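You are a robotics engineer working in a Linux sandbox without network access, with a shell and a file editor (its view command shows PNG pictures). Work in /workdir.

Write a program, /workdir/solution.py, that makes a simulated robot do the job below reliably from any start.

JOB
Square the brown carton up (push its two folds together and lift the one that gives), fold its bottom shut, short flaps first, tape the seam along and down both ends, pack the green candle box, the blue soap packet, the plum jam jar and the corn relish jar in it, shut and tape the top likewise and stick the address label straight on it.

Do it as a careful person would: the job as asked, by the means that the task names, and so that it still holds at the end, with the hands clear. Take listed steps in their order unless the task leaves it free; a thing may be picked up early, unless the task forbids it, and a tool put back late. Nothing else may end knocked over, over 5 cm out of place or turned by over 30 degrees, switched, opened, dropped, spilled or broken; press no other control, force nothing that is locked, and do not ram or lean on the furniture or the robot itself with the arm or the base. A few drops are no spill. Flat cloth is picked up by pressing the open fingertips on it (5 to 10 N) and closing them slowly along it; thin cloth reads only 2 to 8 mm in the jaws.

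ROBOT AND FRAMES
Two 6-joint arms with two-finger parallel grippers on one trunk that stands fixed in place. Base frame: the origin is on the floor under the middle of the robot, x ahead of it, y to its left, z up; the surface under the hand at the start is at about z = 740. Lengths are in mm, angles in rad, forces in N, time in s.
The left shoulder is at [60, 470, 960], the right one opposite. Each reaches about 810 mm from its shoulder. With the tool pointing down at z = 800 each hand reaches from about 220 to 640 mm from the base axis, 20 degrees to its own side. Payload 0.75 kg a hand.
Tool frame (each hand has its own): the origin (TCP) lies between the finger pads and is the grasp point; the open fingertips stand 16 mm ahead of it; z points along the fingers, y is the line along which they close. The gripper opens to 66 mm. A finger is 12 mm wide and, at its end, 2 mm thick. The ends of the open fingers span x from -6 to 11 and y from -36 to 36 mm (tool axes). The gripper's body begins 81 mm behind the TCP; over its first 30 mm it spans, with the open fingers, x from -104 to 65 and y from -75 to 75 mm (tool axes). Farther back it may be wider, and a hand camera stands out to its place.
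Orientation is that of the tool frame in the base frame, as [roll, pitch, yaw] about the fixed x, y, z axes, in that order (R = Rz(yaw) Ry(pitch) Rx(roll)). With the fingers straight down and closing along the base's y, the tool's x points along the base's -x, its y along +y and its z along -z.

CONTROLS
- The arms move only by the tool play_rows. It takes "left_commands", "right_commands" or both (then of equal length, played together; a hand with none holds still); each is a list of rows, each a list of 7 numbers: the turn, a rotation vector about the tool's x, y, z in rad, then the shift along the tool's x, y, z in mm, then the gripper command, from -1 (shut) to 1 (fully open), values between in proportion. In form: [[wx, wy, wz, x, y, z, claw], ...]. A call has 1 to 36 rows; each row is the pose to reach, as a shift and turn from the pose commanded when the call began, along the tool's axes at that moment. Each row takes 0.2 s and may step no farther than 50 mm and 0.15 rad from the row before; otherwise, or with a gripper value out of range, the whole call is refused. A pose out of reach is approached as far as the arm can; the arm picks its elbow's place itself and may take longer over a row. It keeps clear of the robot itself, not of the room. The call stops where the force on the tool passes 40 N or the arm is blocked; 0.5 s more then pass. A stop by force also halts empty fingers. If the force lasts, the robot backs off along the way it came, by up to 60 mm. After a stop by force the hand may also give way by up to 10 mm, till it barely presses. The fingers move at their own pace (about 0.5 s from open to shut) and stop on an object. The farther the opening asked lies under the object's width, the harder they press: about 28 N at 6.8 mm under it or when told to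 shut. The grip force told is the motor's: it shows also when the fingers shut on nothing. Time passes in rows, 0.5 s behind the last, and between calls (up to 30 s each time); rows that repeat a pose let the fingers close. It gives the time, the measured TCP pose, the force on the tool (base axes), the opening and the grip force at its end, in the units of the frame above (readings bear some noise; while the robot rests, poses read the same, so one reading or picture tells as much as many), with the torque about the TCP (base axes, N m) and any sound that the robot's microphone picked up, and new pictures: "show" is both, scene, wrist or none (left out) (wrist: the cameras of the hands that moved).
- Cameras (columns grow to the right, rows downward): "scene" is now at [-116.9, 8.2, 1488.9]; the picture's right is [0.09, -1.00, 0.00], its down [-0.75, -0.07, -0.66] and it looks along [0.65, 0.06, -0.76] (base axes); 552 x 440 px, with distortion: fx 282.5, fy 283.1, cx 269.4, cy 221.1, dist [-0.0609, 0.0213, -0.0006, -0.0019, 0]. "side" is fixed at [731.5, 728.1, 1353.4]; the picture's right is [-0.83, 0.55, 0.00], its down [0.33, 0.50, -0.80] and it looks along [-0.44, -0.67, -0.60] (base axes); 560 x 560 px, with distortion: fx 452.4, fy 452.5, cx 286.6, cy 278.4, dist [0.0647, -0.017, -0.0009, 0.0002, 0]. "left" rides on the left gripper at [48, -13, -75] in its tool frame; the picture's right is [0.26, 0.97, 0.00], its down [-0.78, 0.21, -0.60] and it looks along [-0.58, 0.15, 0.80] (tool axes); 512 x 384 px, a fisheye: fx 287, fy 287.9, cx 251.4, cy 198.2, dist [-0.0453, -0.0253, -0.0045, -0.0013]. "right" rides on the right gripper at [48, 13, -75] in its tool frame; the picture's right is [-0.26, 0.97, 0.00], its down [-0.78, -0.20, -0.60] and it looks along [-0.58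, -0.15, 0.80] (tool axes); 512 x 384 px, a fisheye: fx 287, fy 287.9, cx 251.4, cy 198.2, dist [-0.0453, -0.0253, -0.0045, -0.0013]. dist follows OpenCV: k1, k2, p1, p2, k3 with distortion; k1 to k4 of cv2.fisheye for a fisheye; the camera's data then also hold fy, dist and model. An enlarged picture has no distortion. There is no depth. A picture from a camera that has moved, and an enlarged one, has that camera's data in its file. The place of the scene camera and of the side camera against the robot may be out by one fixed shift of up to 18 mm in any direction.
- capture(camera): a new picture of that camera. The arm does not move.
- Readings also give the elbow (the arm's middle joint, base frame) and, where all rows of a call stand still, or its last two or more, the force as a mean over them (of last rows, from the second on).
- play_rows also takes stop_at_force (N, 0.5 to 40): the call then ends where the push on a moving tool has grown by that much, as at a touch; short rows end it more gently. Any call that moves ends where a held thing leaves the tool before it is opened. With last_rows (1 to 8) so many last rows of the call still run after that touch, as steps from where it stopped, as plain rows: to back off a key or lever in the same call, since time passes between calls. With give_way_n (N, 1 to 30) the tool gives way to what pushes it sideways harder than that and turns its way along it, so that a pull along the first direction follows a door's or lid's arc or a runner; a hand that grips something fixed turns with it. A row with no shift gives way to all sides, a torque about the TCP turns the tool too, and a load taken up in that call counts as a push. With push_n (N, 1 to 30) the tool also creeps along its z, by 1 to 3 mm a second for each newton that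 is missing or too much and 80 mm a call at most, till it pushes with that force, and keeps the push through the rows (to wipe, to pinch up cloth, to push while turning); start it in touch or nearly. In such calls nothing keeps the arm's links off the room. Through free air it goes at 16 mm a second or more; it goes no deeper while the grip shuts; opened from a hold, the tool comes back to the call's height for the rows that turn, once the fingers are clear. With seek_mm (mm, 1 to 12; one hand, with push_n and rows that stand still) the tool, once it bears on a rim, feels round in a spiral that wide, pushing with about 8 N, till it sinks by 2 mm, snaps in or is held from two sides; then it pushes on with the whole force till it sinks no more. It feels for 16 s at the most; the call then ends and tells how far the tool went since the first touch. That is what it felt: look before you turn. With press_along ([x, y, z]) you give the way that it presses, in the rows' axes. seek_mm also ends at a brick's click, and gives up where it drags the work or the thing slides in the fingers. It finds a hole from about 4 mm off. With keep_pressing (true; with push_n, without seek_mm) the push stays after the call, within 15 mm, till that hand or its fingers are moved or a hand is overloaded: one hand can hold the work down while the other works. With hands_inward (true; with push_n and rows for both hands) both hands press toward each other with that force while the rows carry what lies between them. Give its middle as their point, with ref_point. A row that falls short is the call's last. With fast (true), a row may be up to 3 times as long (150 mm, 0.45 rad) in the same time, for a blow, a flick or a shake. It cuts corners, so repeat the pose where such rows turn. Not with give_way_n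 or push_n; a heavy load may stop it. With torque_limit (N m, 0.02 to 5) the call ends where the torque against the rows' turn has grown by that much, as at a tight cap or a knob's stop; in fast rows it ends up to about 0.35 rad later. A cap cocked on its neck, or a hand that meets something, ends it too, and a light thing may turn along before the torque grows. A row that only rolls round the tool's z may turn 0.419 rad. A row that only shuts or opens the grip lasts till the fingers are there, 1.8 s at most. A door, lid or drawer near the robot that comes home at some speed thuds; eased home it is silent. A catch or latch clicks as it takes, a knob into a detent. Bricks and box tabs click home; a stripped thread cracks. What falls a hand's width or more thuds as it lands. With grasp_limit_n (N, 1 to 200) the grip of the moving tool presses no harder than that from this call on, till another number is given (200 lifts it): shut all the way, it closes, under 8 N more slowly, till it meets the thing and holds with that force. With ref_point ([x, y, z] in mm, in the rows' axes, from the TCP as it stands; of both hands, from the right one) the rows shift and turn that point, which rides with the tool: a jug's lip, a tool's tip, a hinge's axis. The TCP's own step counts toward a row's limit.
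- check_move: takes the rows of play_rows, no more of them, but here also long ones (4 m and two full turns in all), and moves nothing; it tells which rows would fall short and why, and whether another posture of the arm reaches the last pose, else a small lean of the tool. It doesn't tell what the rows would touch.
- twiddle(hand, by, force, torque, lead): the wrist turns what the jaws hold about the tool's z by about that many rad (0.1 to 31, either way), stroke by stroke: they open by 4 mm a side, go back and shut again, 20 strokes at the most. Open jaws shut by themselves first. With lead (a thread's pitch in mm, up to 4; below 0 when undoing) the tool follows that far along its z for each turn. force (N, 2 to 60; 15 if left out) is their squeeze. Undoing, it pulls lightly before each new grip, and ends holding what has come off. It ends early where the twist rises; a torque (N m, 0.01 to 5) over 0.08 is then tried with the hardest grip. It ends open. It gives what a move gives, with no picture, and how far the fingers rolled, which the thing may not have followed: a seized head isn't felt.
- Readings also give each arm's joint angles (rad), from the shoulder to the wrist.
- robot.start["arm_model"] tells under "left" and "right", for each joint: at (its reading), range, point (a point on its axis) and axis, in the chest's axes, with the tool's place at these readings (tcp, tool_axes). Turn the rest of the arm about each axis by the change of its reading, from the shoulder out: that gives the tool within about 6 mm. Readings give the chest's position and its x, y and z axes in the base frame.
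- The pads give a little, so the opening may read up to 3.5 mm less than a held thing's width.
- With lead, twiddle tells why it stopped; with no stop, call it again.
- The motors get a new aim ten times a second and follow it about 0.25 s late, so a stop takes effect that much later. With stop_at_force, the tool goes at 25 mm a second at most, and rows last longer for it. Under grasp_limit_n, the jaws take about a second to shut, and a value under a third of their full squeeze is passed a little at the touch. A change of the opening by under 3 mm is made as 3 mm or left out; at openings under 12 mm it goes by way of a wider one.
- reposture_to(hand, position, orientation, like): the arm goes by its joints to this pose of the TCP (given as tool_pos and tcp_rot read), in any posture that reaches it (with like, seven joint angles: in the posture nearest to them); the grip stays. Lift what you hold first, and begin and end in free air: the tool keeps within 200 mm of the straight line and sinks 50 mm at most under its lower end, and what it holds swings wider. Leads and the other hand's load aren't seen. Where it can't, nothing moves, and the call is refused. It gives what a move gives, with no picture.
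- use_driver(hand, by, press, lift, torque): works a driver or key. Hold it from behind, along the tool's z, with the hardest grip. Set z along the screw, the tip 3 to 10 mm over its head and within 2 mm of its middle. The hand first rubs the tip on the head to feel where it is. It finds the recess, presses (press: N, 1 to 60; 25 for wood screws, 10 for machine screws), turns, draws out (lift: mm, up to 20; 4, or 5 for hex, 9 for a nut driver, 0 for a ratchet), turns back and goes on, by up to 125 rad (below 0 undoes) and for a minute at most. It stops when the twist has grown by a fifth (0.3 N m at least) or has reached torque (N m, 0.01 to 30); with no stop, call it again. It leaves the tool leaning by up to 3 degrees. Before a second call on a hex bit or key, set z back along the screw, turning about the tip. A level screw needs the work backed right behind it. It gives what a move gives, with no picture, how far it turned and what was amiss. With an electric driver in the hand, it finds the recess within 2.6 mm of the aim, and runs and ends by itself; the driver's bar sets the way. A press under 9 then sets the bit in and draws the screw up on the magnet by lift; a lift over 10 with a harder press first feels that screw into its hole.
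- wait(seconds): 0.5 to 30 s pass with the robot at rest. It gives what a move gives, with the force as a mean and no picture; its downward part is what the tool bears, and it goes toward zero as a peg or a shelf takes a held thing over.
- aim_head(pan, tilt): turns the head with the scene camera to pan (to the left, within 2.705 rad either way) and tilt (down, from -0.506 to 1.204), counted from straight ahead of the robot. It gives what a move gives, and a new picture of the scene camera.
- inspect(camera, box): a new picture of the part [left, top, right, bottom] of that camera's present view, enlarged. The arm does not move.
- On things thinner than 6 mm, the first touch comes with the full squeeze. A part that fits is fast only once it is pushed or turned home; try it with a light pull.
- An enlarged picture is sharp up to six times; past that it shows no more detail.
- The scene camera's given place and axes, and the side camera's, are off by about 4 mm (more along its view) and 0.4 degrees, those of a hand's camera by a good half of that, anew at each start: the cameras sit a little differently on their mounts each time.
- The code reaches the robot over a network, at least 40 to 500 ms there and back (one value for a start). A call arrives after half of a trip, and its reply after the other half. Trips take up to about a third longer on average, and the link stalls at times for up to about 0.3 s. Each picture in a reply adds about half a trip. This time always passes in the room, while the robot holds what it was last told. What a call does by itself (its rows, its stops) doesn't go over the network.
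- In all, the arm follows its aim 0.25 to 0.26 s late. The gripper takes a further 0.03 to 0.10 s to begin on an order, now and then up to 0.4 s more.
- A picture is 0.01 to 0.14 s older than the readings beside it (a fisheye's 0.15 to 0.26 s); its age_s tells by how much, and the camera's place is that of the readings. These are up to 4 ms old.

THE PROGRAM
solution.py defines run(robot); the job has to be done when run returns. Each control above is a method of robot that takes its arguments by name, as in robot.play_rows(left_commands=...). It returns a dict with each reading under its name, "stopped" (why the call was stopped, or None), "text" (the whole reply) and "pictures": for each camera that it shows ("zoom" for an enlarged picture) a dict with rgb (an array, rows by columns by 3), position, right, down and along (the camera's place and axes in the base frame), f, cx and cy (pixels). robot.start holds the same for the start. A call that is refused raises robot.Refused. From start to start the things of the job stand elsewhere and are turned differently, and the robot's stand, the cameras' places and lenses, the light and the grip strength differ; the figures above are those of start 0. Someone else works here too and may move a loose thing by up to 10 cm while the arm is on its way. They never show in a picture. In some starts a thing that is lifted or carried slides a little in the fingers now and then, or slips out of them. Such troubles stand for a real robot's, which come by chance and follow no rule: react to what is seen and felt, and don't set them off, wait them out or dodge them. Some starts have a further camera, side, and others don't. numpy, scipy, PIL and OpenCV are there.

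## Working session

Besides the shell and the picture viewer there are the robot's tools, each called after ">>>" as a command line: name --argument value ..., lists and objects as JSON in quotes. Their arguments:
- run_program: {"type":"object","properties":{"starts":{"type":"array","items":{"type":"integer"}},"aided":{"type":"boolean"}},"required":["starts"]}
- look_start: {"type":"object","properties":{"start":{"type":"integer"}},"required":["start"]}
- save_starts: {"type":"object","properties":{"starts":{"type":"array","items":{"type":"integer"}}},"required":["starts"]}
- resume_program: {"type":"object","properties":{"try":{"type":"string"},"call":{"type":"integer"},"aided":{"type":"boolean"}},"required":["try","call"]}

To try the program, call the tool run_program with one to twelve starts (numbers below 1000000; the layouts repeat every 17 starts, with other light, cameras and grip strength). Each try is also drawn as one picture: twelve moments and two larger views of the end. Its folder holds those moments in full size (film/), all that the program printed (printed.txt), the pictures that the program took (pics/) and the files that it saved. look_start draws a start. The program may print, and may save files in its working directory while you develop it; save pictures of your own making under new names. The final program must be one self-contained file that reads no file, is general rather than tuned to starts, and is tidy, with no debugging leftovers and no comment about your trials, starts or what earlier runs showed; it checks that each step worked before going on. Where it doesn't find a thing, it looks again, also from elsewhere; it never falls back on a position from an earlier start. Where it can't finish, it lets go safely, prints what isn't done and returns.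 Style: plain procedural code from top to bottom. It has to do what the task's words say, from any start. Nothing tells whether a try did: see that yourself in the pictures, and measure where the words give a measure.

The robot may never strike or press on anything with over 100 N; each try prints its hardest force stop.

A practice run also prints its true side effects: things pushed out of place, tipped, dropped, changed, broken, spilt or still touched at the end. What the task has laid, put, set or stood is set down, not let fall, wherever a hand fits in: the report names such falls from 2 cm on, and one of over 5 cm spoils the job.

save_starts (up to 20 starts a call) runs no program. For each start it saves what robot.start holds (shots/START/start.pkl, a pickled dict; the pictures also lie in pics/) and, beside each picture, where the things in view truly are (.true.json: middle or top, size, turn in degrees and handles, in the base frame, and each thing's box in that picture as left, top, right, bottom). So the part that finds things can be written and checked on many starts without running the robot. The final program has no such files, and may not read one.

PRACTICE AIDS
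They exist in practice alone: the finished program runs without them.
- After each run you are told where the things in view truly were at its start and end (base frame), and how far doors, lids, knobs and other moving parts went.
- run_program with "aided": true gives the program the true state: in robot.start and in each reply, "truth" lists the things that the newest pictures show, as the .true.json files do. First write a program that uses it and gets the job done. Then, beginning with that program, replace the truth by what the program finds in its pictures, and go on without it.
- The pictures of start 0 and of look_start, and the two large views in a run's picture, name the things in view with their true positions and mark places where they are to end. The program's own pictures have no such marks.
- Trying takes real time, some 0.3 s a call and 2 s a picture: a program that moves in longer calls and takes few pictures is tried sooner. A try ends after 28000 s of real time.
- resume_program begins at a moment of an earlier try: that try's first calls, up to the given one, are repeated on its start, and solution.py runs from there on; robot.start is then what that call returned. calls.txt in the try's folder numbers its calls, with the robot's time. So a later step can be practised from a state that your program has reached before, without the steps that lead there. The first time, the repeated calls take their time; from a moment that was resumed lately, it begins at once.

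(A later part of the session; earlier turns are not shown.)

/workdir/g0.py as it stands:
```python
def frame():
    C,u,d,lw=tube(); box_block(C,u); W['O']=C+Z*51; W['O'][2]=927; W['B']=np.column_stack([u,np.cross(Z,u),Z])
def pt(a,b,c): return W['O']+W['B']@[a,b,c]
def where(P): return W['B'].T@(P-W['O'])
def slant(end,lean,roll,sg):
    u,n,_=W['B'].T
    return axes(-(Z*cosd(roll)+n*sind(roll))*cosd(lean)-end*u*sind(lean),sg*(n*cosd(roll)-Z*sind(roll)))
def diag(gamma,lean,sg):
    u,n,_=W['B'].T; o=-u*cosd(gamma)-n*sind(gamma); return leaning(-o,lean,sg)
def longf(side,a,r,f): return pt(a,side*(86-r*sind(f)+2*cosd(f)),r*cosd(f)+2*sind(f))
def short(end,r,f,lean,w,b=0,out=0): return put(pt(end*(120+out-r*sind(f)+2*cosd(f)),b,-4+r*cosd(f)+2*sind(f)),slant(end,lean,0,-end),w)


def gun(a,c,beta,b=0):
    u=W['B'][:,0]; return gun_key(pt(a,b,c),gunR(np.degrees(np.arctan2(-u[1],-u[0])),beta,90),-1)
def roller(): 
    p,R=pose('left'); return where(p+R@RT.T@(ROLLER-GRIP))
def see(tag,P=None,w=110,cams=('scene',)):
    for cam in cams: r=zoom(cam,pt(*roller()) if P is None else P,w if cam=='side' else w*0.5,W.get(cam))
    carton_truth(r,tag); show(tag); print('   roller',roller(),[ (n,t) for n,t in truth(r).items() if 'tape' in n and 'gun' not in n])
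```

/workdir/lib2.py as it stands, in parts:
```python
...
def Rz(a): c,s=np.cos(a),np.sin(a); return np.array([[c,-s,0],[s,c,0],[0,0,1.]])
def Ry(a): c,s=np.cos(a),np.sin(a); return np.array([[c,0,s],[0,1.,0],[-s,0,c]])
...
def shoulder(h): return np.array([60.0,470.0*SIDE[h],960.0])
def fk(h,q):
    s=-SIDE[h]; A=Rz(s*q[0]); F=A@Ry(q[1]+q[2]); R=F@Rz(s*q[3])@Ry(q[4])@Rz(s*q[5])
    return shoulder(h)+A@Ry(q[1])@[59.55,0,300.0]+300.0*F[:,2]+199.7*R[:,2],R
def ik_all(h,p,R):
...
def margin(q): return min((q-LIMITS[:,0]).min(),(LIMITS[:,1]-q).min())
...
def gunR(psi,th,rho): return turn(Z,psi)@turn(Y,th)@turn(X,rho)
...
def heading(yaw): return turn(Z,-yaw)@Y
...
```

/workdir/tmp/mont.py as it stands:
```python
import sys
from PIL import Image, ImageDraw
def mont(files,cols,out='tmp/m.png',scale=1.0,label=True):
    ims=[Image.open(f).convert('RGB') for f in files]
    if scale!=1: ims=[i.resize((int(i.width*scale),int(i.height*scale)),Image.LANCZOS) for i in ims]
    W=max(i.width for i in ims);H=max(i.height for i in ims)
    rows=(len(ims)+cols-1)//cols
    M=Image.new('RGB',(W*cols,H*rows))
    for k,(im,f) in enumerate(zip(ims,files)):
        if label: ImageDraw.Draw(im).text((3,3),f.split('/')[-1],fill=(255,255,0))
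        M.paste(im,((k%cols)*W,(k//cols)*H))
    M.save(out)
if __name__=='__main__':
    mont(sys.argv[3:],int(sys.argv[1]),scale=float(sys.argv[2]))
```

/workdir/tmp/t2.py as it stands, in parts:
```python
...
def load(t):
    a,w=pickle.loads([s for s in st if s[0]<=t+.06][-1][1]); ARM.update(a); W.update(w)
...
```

```bash
cd /workdir && head -14 runs/053_start3/printed.txt | cut -c1-330; sed -n 115,135p runs/053_start3/calls.txt | tr '\n' ';'; ls runs/053_start3/pics | grep png | tail -9 | tr '\n' ' '; ls runs/053_start3/film; python3 tmp/mont.py 3 0.8 $(ls runs/053_start3/pics/*zoom*.png | tail -8 | head -4) $(ls runs/053_start3/film/* | tail -2)
```

```text
left option 0 margin 0.09 clear 49 q4 0.87
[[0.33, 0.64, 1.37, 2.91, -1.25, -1.02], [0.48, 0.77, 1.27, 2.59, -1.4, -0.79], [0.79, 0.76, 1.38, 1.85, -1.55, -0.52], [0.89, 0.55, 1.77, 1.06, -1.4, -0.45], [1.04, 0.16, 1.88, 1.02, -1.16, -0.74], [1.47, 0.14, 1.87, 1.0, -1.1, -0.87], [1.58, 0.76, 1.04, 1.15, -1.07, -1.24], [1.46, 0.55, 1.36, 1.04, -1.04, -0.94], [1.09, 0.17, 
!! 255.0 ['the left wrist leant on something, up to 44 N', 'hardest press of base, trunk or arm so far: 44 N']
 gun in hand: centre [ 4.6  6.4 -0.2] handle [ 3.7 11.7  8.8] 95 [827.0, 1153.0] gap 21.8 Tq [0.06, -0.09, -0.04]
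start TRUTH c=[274.0, 40.0, 876.0] yaw=-124.0 tilt=90 z=[826.0, 927.0]  bbf=87 btf=3 bw=92 fbf=88 lbf=93 ltf=-0 lw=88 rbf=92
start l t=266.8 p=[ 231.5 -196.3 1051.6] e=[  1.1  -1.2 -17.7] ae=1.3 F=[  0.7 -19.2 -10.5] gap=21.8/24.6
start r t=266.8 p=[385.9  25.8 947.8] e=[ 3.1  2.7 12.1] ae=1.7 F=[-0.1  0.6  4.6] gap=65.9/0.0
     ['hardest press of base, trunk or arm so far: 44 N']
   roller [-162.7    1.8  -66.9] []
!! 268.9 ['hardest press of base, trunk or arm so far: 44 N', 'stopped in row 3 (left hand): the arm was blocked; the commanded pose is now the measured one']
a=-150 l t=268.9 p=[ 236.4 -190.3 1028.5] e=[0. 0. 0.] ae=0.0 F=[-0.7  8.5 -3.1] gap=21.8/23.9
     ['hardest press of base, trunk or arm so far: 44 N']
!! 270.7 ['hardest press of base, trunk or arm so far: 44 N', 'stopped in row 6 (left hand): the arm was blocked; the commanded pose is now the measured one']
a=-142 l t=270.7 p=[ 238.7 -187.8 1017.3] e=[0. 0. 0.] ae=0.0 F=[ 0.   5.4 -2.5] gap=21.8/24.3
115 238.1 s play_rows;116 243.8 s play_rows;117 244.8 s play_rows;118 245.7 s play_rows;119 246.5 s play_rows;120 247.8 s play_rows;121 249.2 s play_rows;122 255.0 s play_rows;123 259.7 s play_rows;124 264.1 s play_rows;125 265.1 s play_rows;126 266.0 s play_rows;127 266.8 s play_rows;128 266.9 s capture;129 267.1 s inspect;130 267.3 s capture;131 267.5 s inspect;132 268.9 s play_rows;133 270.7 s play_rows;134 272.4 s play_rows;135 274.2 s play_rows;183_zoom.png 184_scene.png 185_zoom.png 187_zoom.png 188_scene.png 189_zoom.png 191_zoom.png 192_scene.png 193_zoom.png 00_222s.png
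01_238s.png
02_238s.png
03_255s.png
04_267s.png
05_267s.png
06_276s.png
07_276s.png
08_279s.png
09_281s.png
10_281s.png
11_282s.png
```

View /workdir/tmp/m.png

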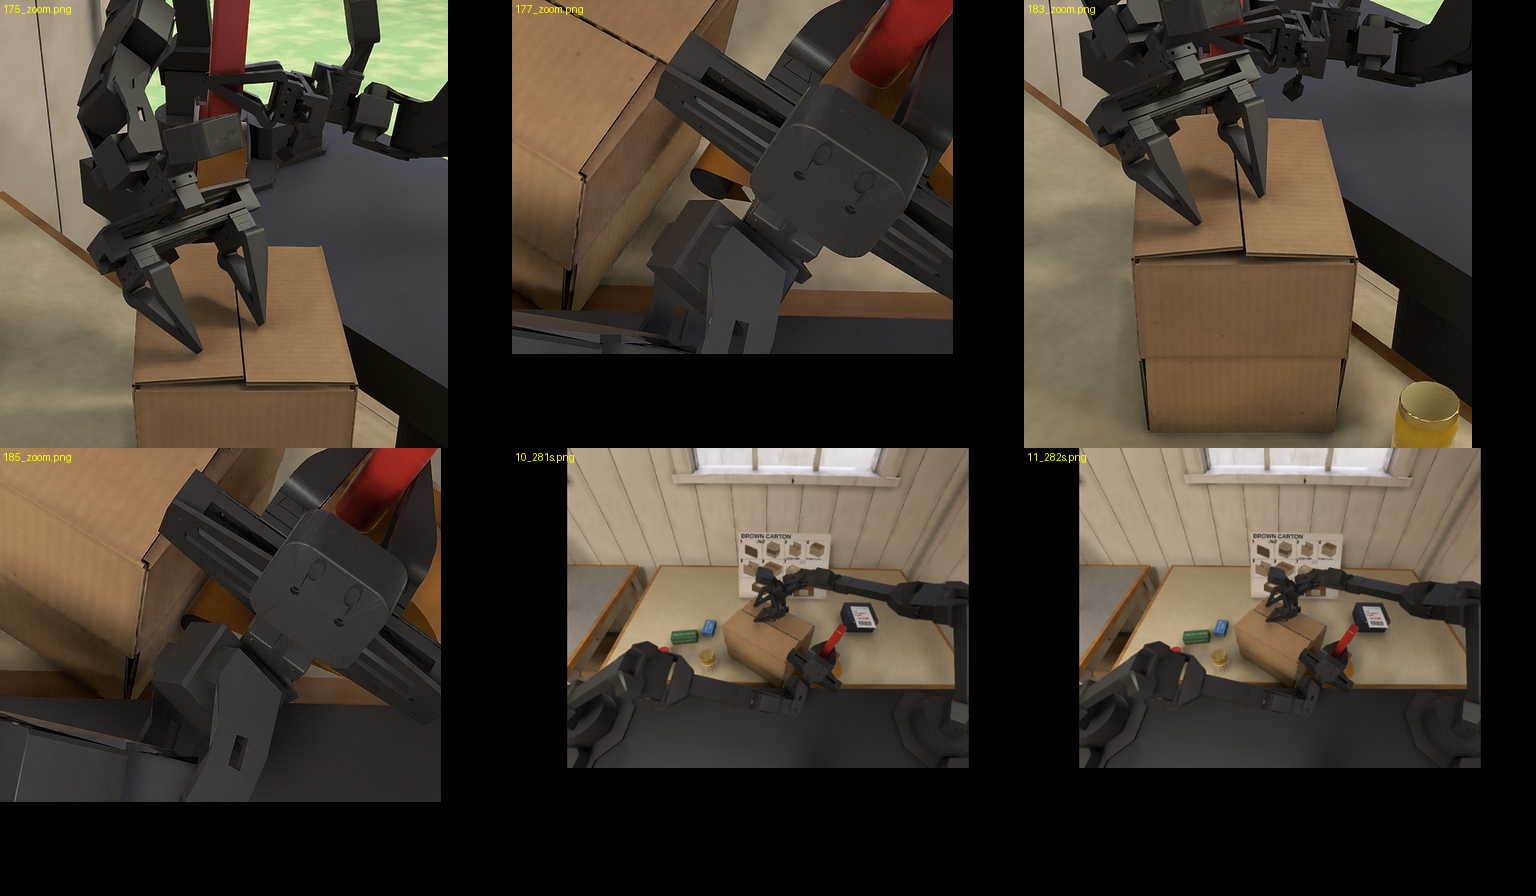

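```bash
cd /workdir
cat > tmp/st.py <<'E'
import sys,pickle,glob; sys.path.insert(0,'/workdir')
from lib2 import *
d=glob.glob(f'/workdir/runs/{int(sys.argv[1]):03d}_*')[0]; f=open(d+'/state.pkl','rb'); h=sys.argv[2]
while True:
    try: t,b=pickle.load(f)
    except EOFError: break
    a=pickle.loads(b)[0][h]
    if t>=float(sys.argv[3]): print(t,'aim',a['aim'][0],'cmd-aim',a['cmd'][0]-a['aim'][0],'bias',(a['bias']*1000).round().tolist(),'q',a['q'].round(2).tolist(),a['slack'].round(1).tolist())
E
python3 tmp/st.py 53 left 250 | cut -c1-220; python3 - <<'E'
import pickle
s=pickle.load(open('/workdir/shots/3/start.pkl','rb'))
print(s['text'][-900:]); print([ (j['range']) for j in s['arm_model']['left']['joints']] if isinstance(s['arm_model']['left'],dict) and 'joints' in s['arm_model']['left'] else str(s['arm_model']['left'])[:600])
E
```

```text
255.0 aim [540.9 221.4 974.3] cmd-aim [0. 0. 0.] bias [0.0, 11.0, -2.0, -12.0, -0.0, 2.0] q [0.85, 0.75, 1.47, 1.46, -1.55, -0.52] [0.0, 0.3, 0.2, 1.0, 0.6, -0.4]
264.1 aim [ 230.4 -195.1 1069.3] cmd-aim [ 2.2 -0.3  0.3] bias [0.0, 11.0, -2.0, -12.0, -0.0, 2.0] q [1.55, 0.86, 1.01, 1.1, -1.07, -1.16] [-1.0, 1.0, -1.0, -1.0, -1.0, 1.0]
265.1 aim [ 230.4 -195.1 1069.3] cmd-aim [ 1.9  5.4 31.4] bias [0.0, -9.0, -0.0, 5.0, 13.0, 2.0] q [1.55, 0.86, 1.01, 1.1, -1.07, -1.16] [-1.0, -1.0, 0.5, 1.0, 1.0, 1.0]
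266.0 aim [ 230.4 -195.1 1069.3] cmd-aim [ 4.1 11.7 44.2] bias [0.0, -29.0, -0.0, 16.0, 7.0, -1.0] q [1.55, 0.86, 1.01, 1.1, -1.07, -1.16] [-1.0, -1.0, 0.5, 1.0, -1.0, -1.0]
266.8 aim [ 230.4 -195.1 1069.3] cmd-aim [ 4.1 13.5 49.1] bias [0.0, -40.0, 1.0, 16.0, 7.0, 2.0] q [1.55, 0.86, 1.01, 1.1, -1.07, -1.16] [-1.0, -1.0, 1.0, 1.0, -1.0, 1.0]
268.9 aim [ 236.4 -190.3 1028.5] cmd-aim [0. 0. 0.] bias [0.0, -40.0, 1.0, 16.0, 7.0, 2.0] q [1.54, 0.89, 1.08, 1.09, -1.08, -1.11] [0.0, 1.0, -0.1, -1.0, -0.6, -0.4]
270.7 aim [ 238.7 -187.8 1017.3] cmd-aim [0. 0. 0.] bias [0.0, -40.0, 1.0, 16.0, 7.0, 2.0] q [1.54, 0.89, 1.1, 1.1, -1.08, -1.11] [0.0, 1.0, -0.1, -1.0, -0.6, -0.4]
272.4 aim [ 243.4 -182.6 1001. ] cmd-aim [0. 0. 0.] bias [0.0, -40.0, 1.0, 16.0, 7.0, 2.0] q [1.53, 0.89, 1.14, 1.1, -1.08, -1.08] [0.0, 1.0, -0.1, -1.0, -0.6, -0.4]
274.2 aim [ 244.3 -179.   989. ] cmd-aim [0. 0. 0.] bias [0.0, -40.0, 1.0, 16.0, 7.0, 2.0] q [1.53, 0.89, 1.17, 1.11, -1.08, -1.06] [0.0, 1.0, -0.1, -1.0, -0.6, -0.4]
276.1 aim [ 245.1 -175.4  981.2] cmd-aim [0. 0. 0.] bias [0.0, -40.0, 1.0, 16.0, 7.0, 2.0] q [1.53, 0.89, 1.19, 1.12, -1.08, -1.04] [0.0, 1.0, -0.1, -1.0, -0.6, -0.4]
278.6 aim [ 245.6 -173.   974.7] cmd-aim [0. 0. 0.] bias [0.0, -40.0, 1.0, 16.0, 7.0, 2.0] q [1.53, 0.89, 1.2, 1.13, -1.08, -1.03] [0.0, 1.0, -0.1, -1.0, -0.6, -0.4]
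281.2 aim [ 245.2 -171.9  967.9] cmd-aim [0. 0. 0.] bias [0.0, -40.0, 1.0, 16.0, 7.0, 2.0] q [1.53, 0.88, 1.21, 1.14, -1.07, -1.03] [0.0, 1.0, -0.1, -1.0, -0.6, -0.4]
time: 0.0
left_tool_pos: [409.7, 270.1, 1029.5]
left_tcp_rot: [3.132, -0.012, -3.141]
left_contact_force: [0.0, 0.3, 0.1]
left_wrist_torque: [0.01, 0.02, -0.03]
left_finger_gap: 65.9
left_finger_force: 0.0
left_joint angles: [0.52, 0.159, 0.0, 1.471, 0.0, 1.527, 0.518]
left_elbow: [152.1, 416.9, 1247.1]
right_tool_pos: [285.5, -51.2, 1059.5]
right_tcp_rot: [-3.128, -0.007, -3.141]
right_contact_force: [-0.7, 0.5, -1.0]
right_wrist_torque: [0.04, -0.01, 0.01]
right_finger_gap: 65.9
right_finger_force: 0.1
right_joint angles: [1.077, 0.449, 0.0, 0.937, 0.0, 1.772, 1.075]
right_elbow: [147.1, -307.9, 1204.1]
chest position: [-0.0, 0.0, 960.1]
chest axes: [[1.0, 0.0, 0.0], [0.0, 1.0, 0.0], [0.0, 0.0, 1.0]]
head pan, tilt: [0.021, 0.81]
{'at': [0.52046, 0.159, 0.0, 1.47079, -0.00087, 1.52716, 0.51924], 'range': [[-3.05433, 3.05433], [-1.81514, 1.22173], [0.0, 0.0], [0.03491, 3.10669], [-3.05433, 3.05433], [-1.8326, 2.19911], [-3.05433, 3.05433]], 'point': [[60.0, 470.0, -48.1], [60.0, 470.0, 0.0], [60.0, 470.0, 0.0], [152.2, 417.1, 286.8], [325.5, 317.9, 275.0], [412.1, 268.2, 269.1], [410.7, 269.1, 164.4]], 'axis': [[0.0, 0.0, -1.0], [0.4972, 0.8676, 0.0], [0.0, 0.0, 0.0], [0.4972, 0.8676, 0.0], [-0.8661, 0.4963, 0.059], [0.4973, 0.8676, 0.0008], [0.013, -0.0084, 0.9999]], 'slides': [False, False, False, False, False, False,
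```

```bash
cd /workdir && cat > tmp/gt.py <<'E'
import sys; sys.path.insert(0,'/workdir')
from lib2 import *
exec(open('/workdir/g0.py').read())
def load(q,m=0.6,com=None):
    h='left'; p,R=fk(h,q); e=Rz(-q[0])@X; s=shoulder(h)
    el=s+Rz(-q[0])@Ry(q[1])@[59.55,0,300.]; w=p-199.7*R[:,2]
    com=p+R@RT.T@(np.array([20,0,0])-GRIP) if com is None else com
    pts=[(0.79,s+Rz(-q[0])@Ry(q[1])@[21,0,264.]),(0.32,el+(w-el)*0.35),(0.415,el+(w-el)*0.84),(0.115,w+47*R[:,2]),(0.6,w+110*R[:,2]),(m,com)]
    return sum(mm*9.81*(P-s)@e for mm,P in pts)/1000
def best(k):
    c=[q for q in ik_all('left',k[0],k[1]) if q[4]<0]
    return c[0] if c else None
if __name__=='__main__':
  print('053 stuck',load(np.array([1.55,0.88,1.01,1.1,-1.07,-1.16])),load(np.array([1.53,0.97,1.21,1.14,-1.07,-1.03])))
  G=gunR(-90,75,90); q=ik_all('left',np.array([506,133,978.]),G@np.diag([-1.,1,-1]))[0]; print('020 ok',load(q,com=np.array([506,120,905.])))
  G=gunR(-82,75,90); q=ik_all('left',np.array([521,177,1022.]),G@np.diag([-1.,1,-1]))[0]; print('019 ok',load(q,com=np.array([530,150,950.])))
  print('053 ok',load(np.array([0.89,0.55,1.77,1.06,-1.4,-0.45])),load(np.array([0.85,0.75,1.47,1.46,-1.55,-0.52])))
  for z in (927,843):
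   for C,yaw in (((349,-11),34),((375,0),45),((375,0),55),((375,15),55),((375,0),65),((375,10),75),((430,0),55),((430,0),70)):
    u=heading(yaw); W['O']=np.array([*C,z]); W['B']=np.column_stack([u,np.cross(Z,u),Z])
    Q=[best(k) for k in (gun(-156,-50,92),gun(-136,-50,92),gun(-136,14,92),gun(0,14,70),gun(136,14,50),gun(136,-60,45),gun(140,-60,70))]
    print(z,C,yaw,[None if q is None else round(load(q),1) for q in Q],'margin %.2f q4 %.2f'%(min(margin(q) for q in Q if q is not None),min(abs(q[4]) for q in Q if q is not None)))
E
python3 tmp/gt.py
```

```text
053 stuck 13.17136014889724 12.794343478700862
020 ok 10.165297017462215
019 ok 9.84645717141347
053 ok 10.225529085958321 11.067647968731038
927 (349, -11) 34 [np.float64(12.8), np.float64(12.4), np.float64(12.2), np.float64(9.2), np.float64(7.9), np.float64(8.4), np.float64(8.4)] margin 0.40 q4 0.86
927 (375, 0) 45 [np.float64(11.6), np.float64(11.3), np.float64(11.1), np.float64(9.2), np.float64(9.3), np.float64(9.8), np.float64(9.4)] margin 0.60 q4 0.77
927 (375, 0) 55 [np.float64(10.7), np.float64(10.5), np.float64(10.2), np.float64(9.2), np.float64(10.2), np.float64(10.7), np.float64(10.1)] margin 0.67 q4 0.76
927 (375, 15) 55 [np.float64(10.3), np.float64(10.1), np.float64(9.8), np.float64(8.9), np.float64(10.0), np.float64(10.5), np.float64(9.9)] margin 0.69 q4 0.77
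927 (375, 0) 65 [np.float64(9.7), np.float64(9.6), np.float64(9.3), np.float64(9.3), np.float64(11.2), np.float64(11.7), np.float64(10.9)] margin 0.54 q4 0.77
927 (375, 10) 75 [np.float64(8.6), np.float64(8.6), np.float64(8.2), np.float64(9.3), np.float64(12.1), np.float64(12.5), np.float64(11.5)] margin 0.40 q4 0.83
927 (430, 0) 55 [np.float64(11.0), np.float64(10.8), np.float64(10.6), np.float64(10.1), np.float64(11.4), np.float64(11.8), np.float64(11.2)] margin 0.54 q4 0.70
927 (430, 0) 70 [np.float64(9.6), np.float64(9.6), np.float64(9.3), np.float64(10.3), np.float64(12.9), np.float64(13.3), np.float64(12.3)] margin 0.29 q4 0.75
843 (349, -11) 34 [np.float64(13.0), np.float64(12.7), np.float64(12.5), np.float64(9.6), np.float64(8.5), np.float64(9.1), np.float64(9.1)] margin 0.25 q4 1.12
843 (375, 0) 45 [np.float64(11.9), np.float64(11.7), np.float64(11.4), np.float64(9.6), np.float64(9.7), np.float64(10.3), np.float64(9.9)] margin 0.43 q4 1.01
843 (375, 0) 55 [np.float64(11.1), np.float64(10.9), np.float64(10.6), np.float64(9.7), np.float64(10.6), np.float64(11.1), np.float64(10.6)] margin 0.47 q4 0.96
843 (375, 15) 55 [np.float64(10.7), np.float64(10.6), np.float64(10.2), np.float64(9.4), np.float64(10.4), np.float64(11.0), np.float64(10.4)] margin 0.48 q4 0.98
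843 (375, 0) 65 [np.float64(10.2), np.float64(10.1), np.float64(9.8), np.float64(9.8), np.float64(11.5), np.float64(12.0), np.float64(11.3)] margin 0.36 q4 0.94
843 (375, 10) 75 [np.float64(9.2), np.float64(9.2), np.float64(8.8), np.float64(9.8), np.float64(12.3), np.float64(12.7), np.float64(11.8)] margin 0.24 q4 0.96
843 (430, 0) 55 [np.float64(11.4), np.float64(11.2), np.float64(10.9), np.float64(10.5), np.float64(11.7), np.float64(12.2), np.float64(11.5)] margin 0.36 q4 0.87
843 (430, 0) 70 [np.float64(10.2), np.float64(10.1), np.float64(9.8), np.float64(10.7), np.float64(13.1), np.float64(13.5), np.float64(12.6)] margin 0.13 q4 0.86
```

```bash
cd /workdir && ls
```

```text
dry.py
e1.py
e10.py
e11.py
e12.py
e13.py
e2.py
e3.py
e4.py
e5.py
e6.py
e7.py
e8.py
e9.py
g0.py
g1.py
job.py
kin.py
lib0.py
lib1.py
lib2.py
mk.py
pics
runs
shots
solution.py
start0
tmp
vis.py
```

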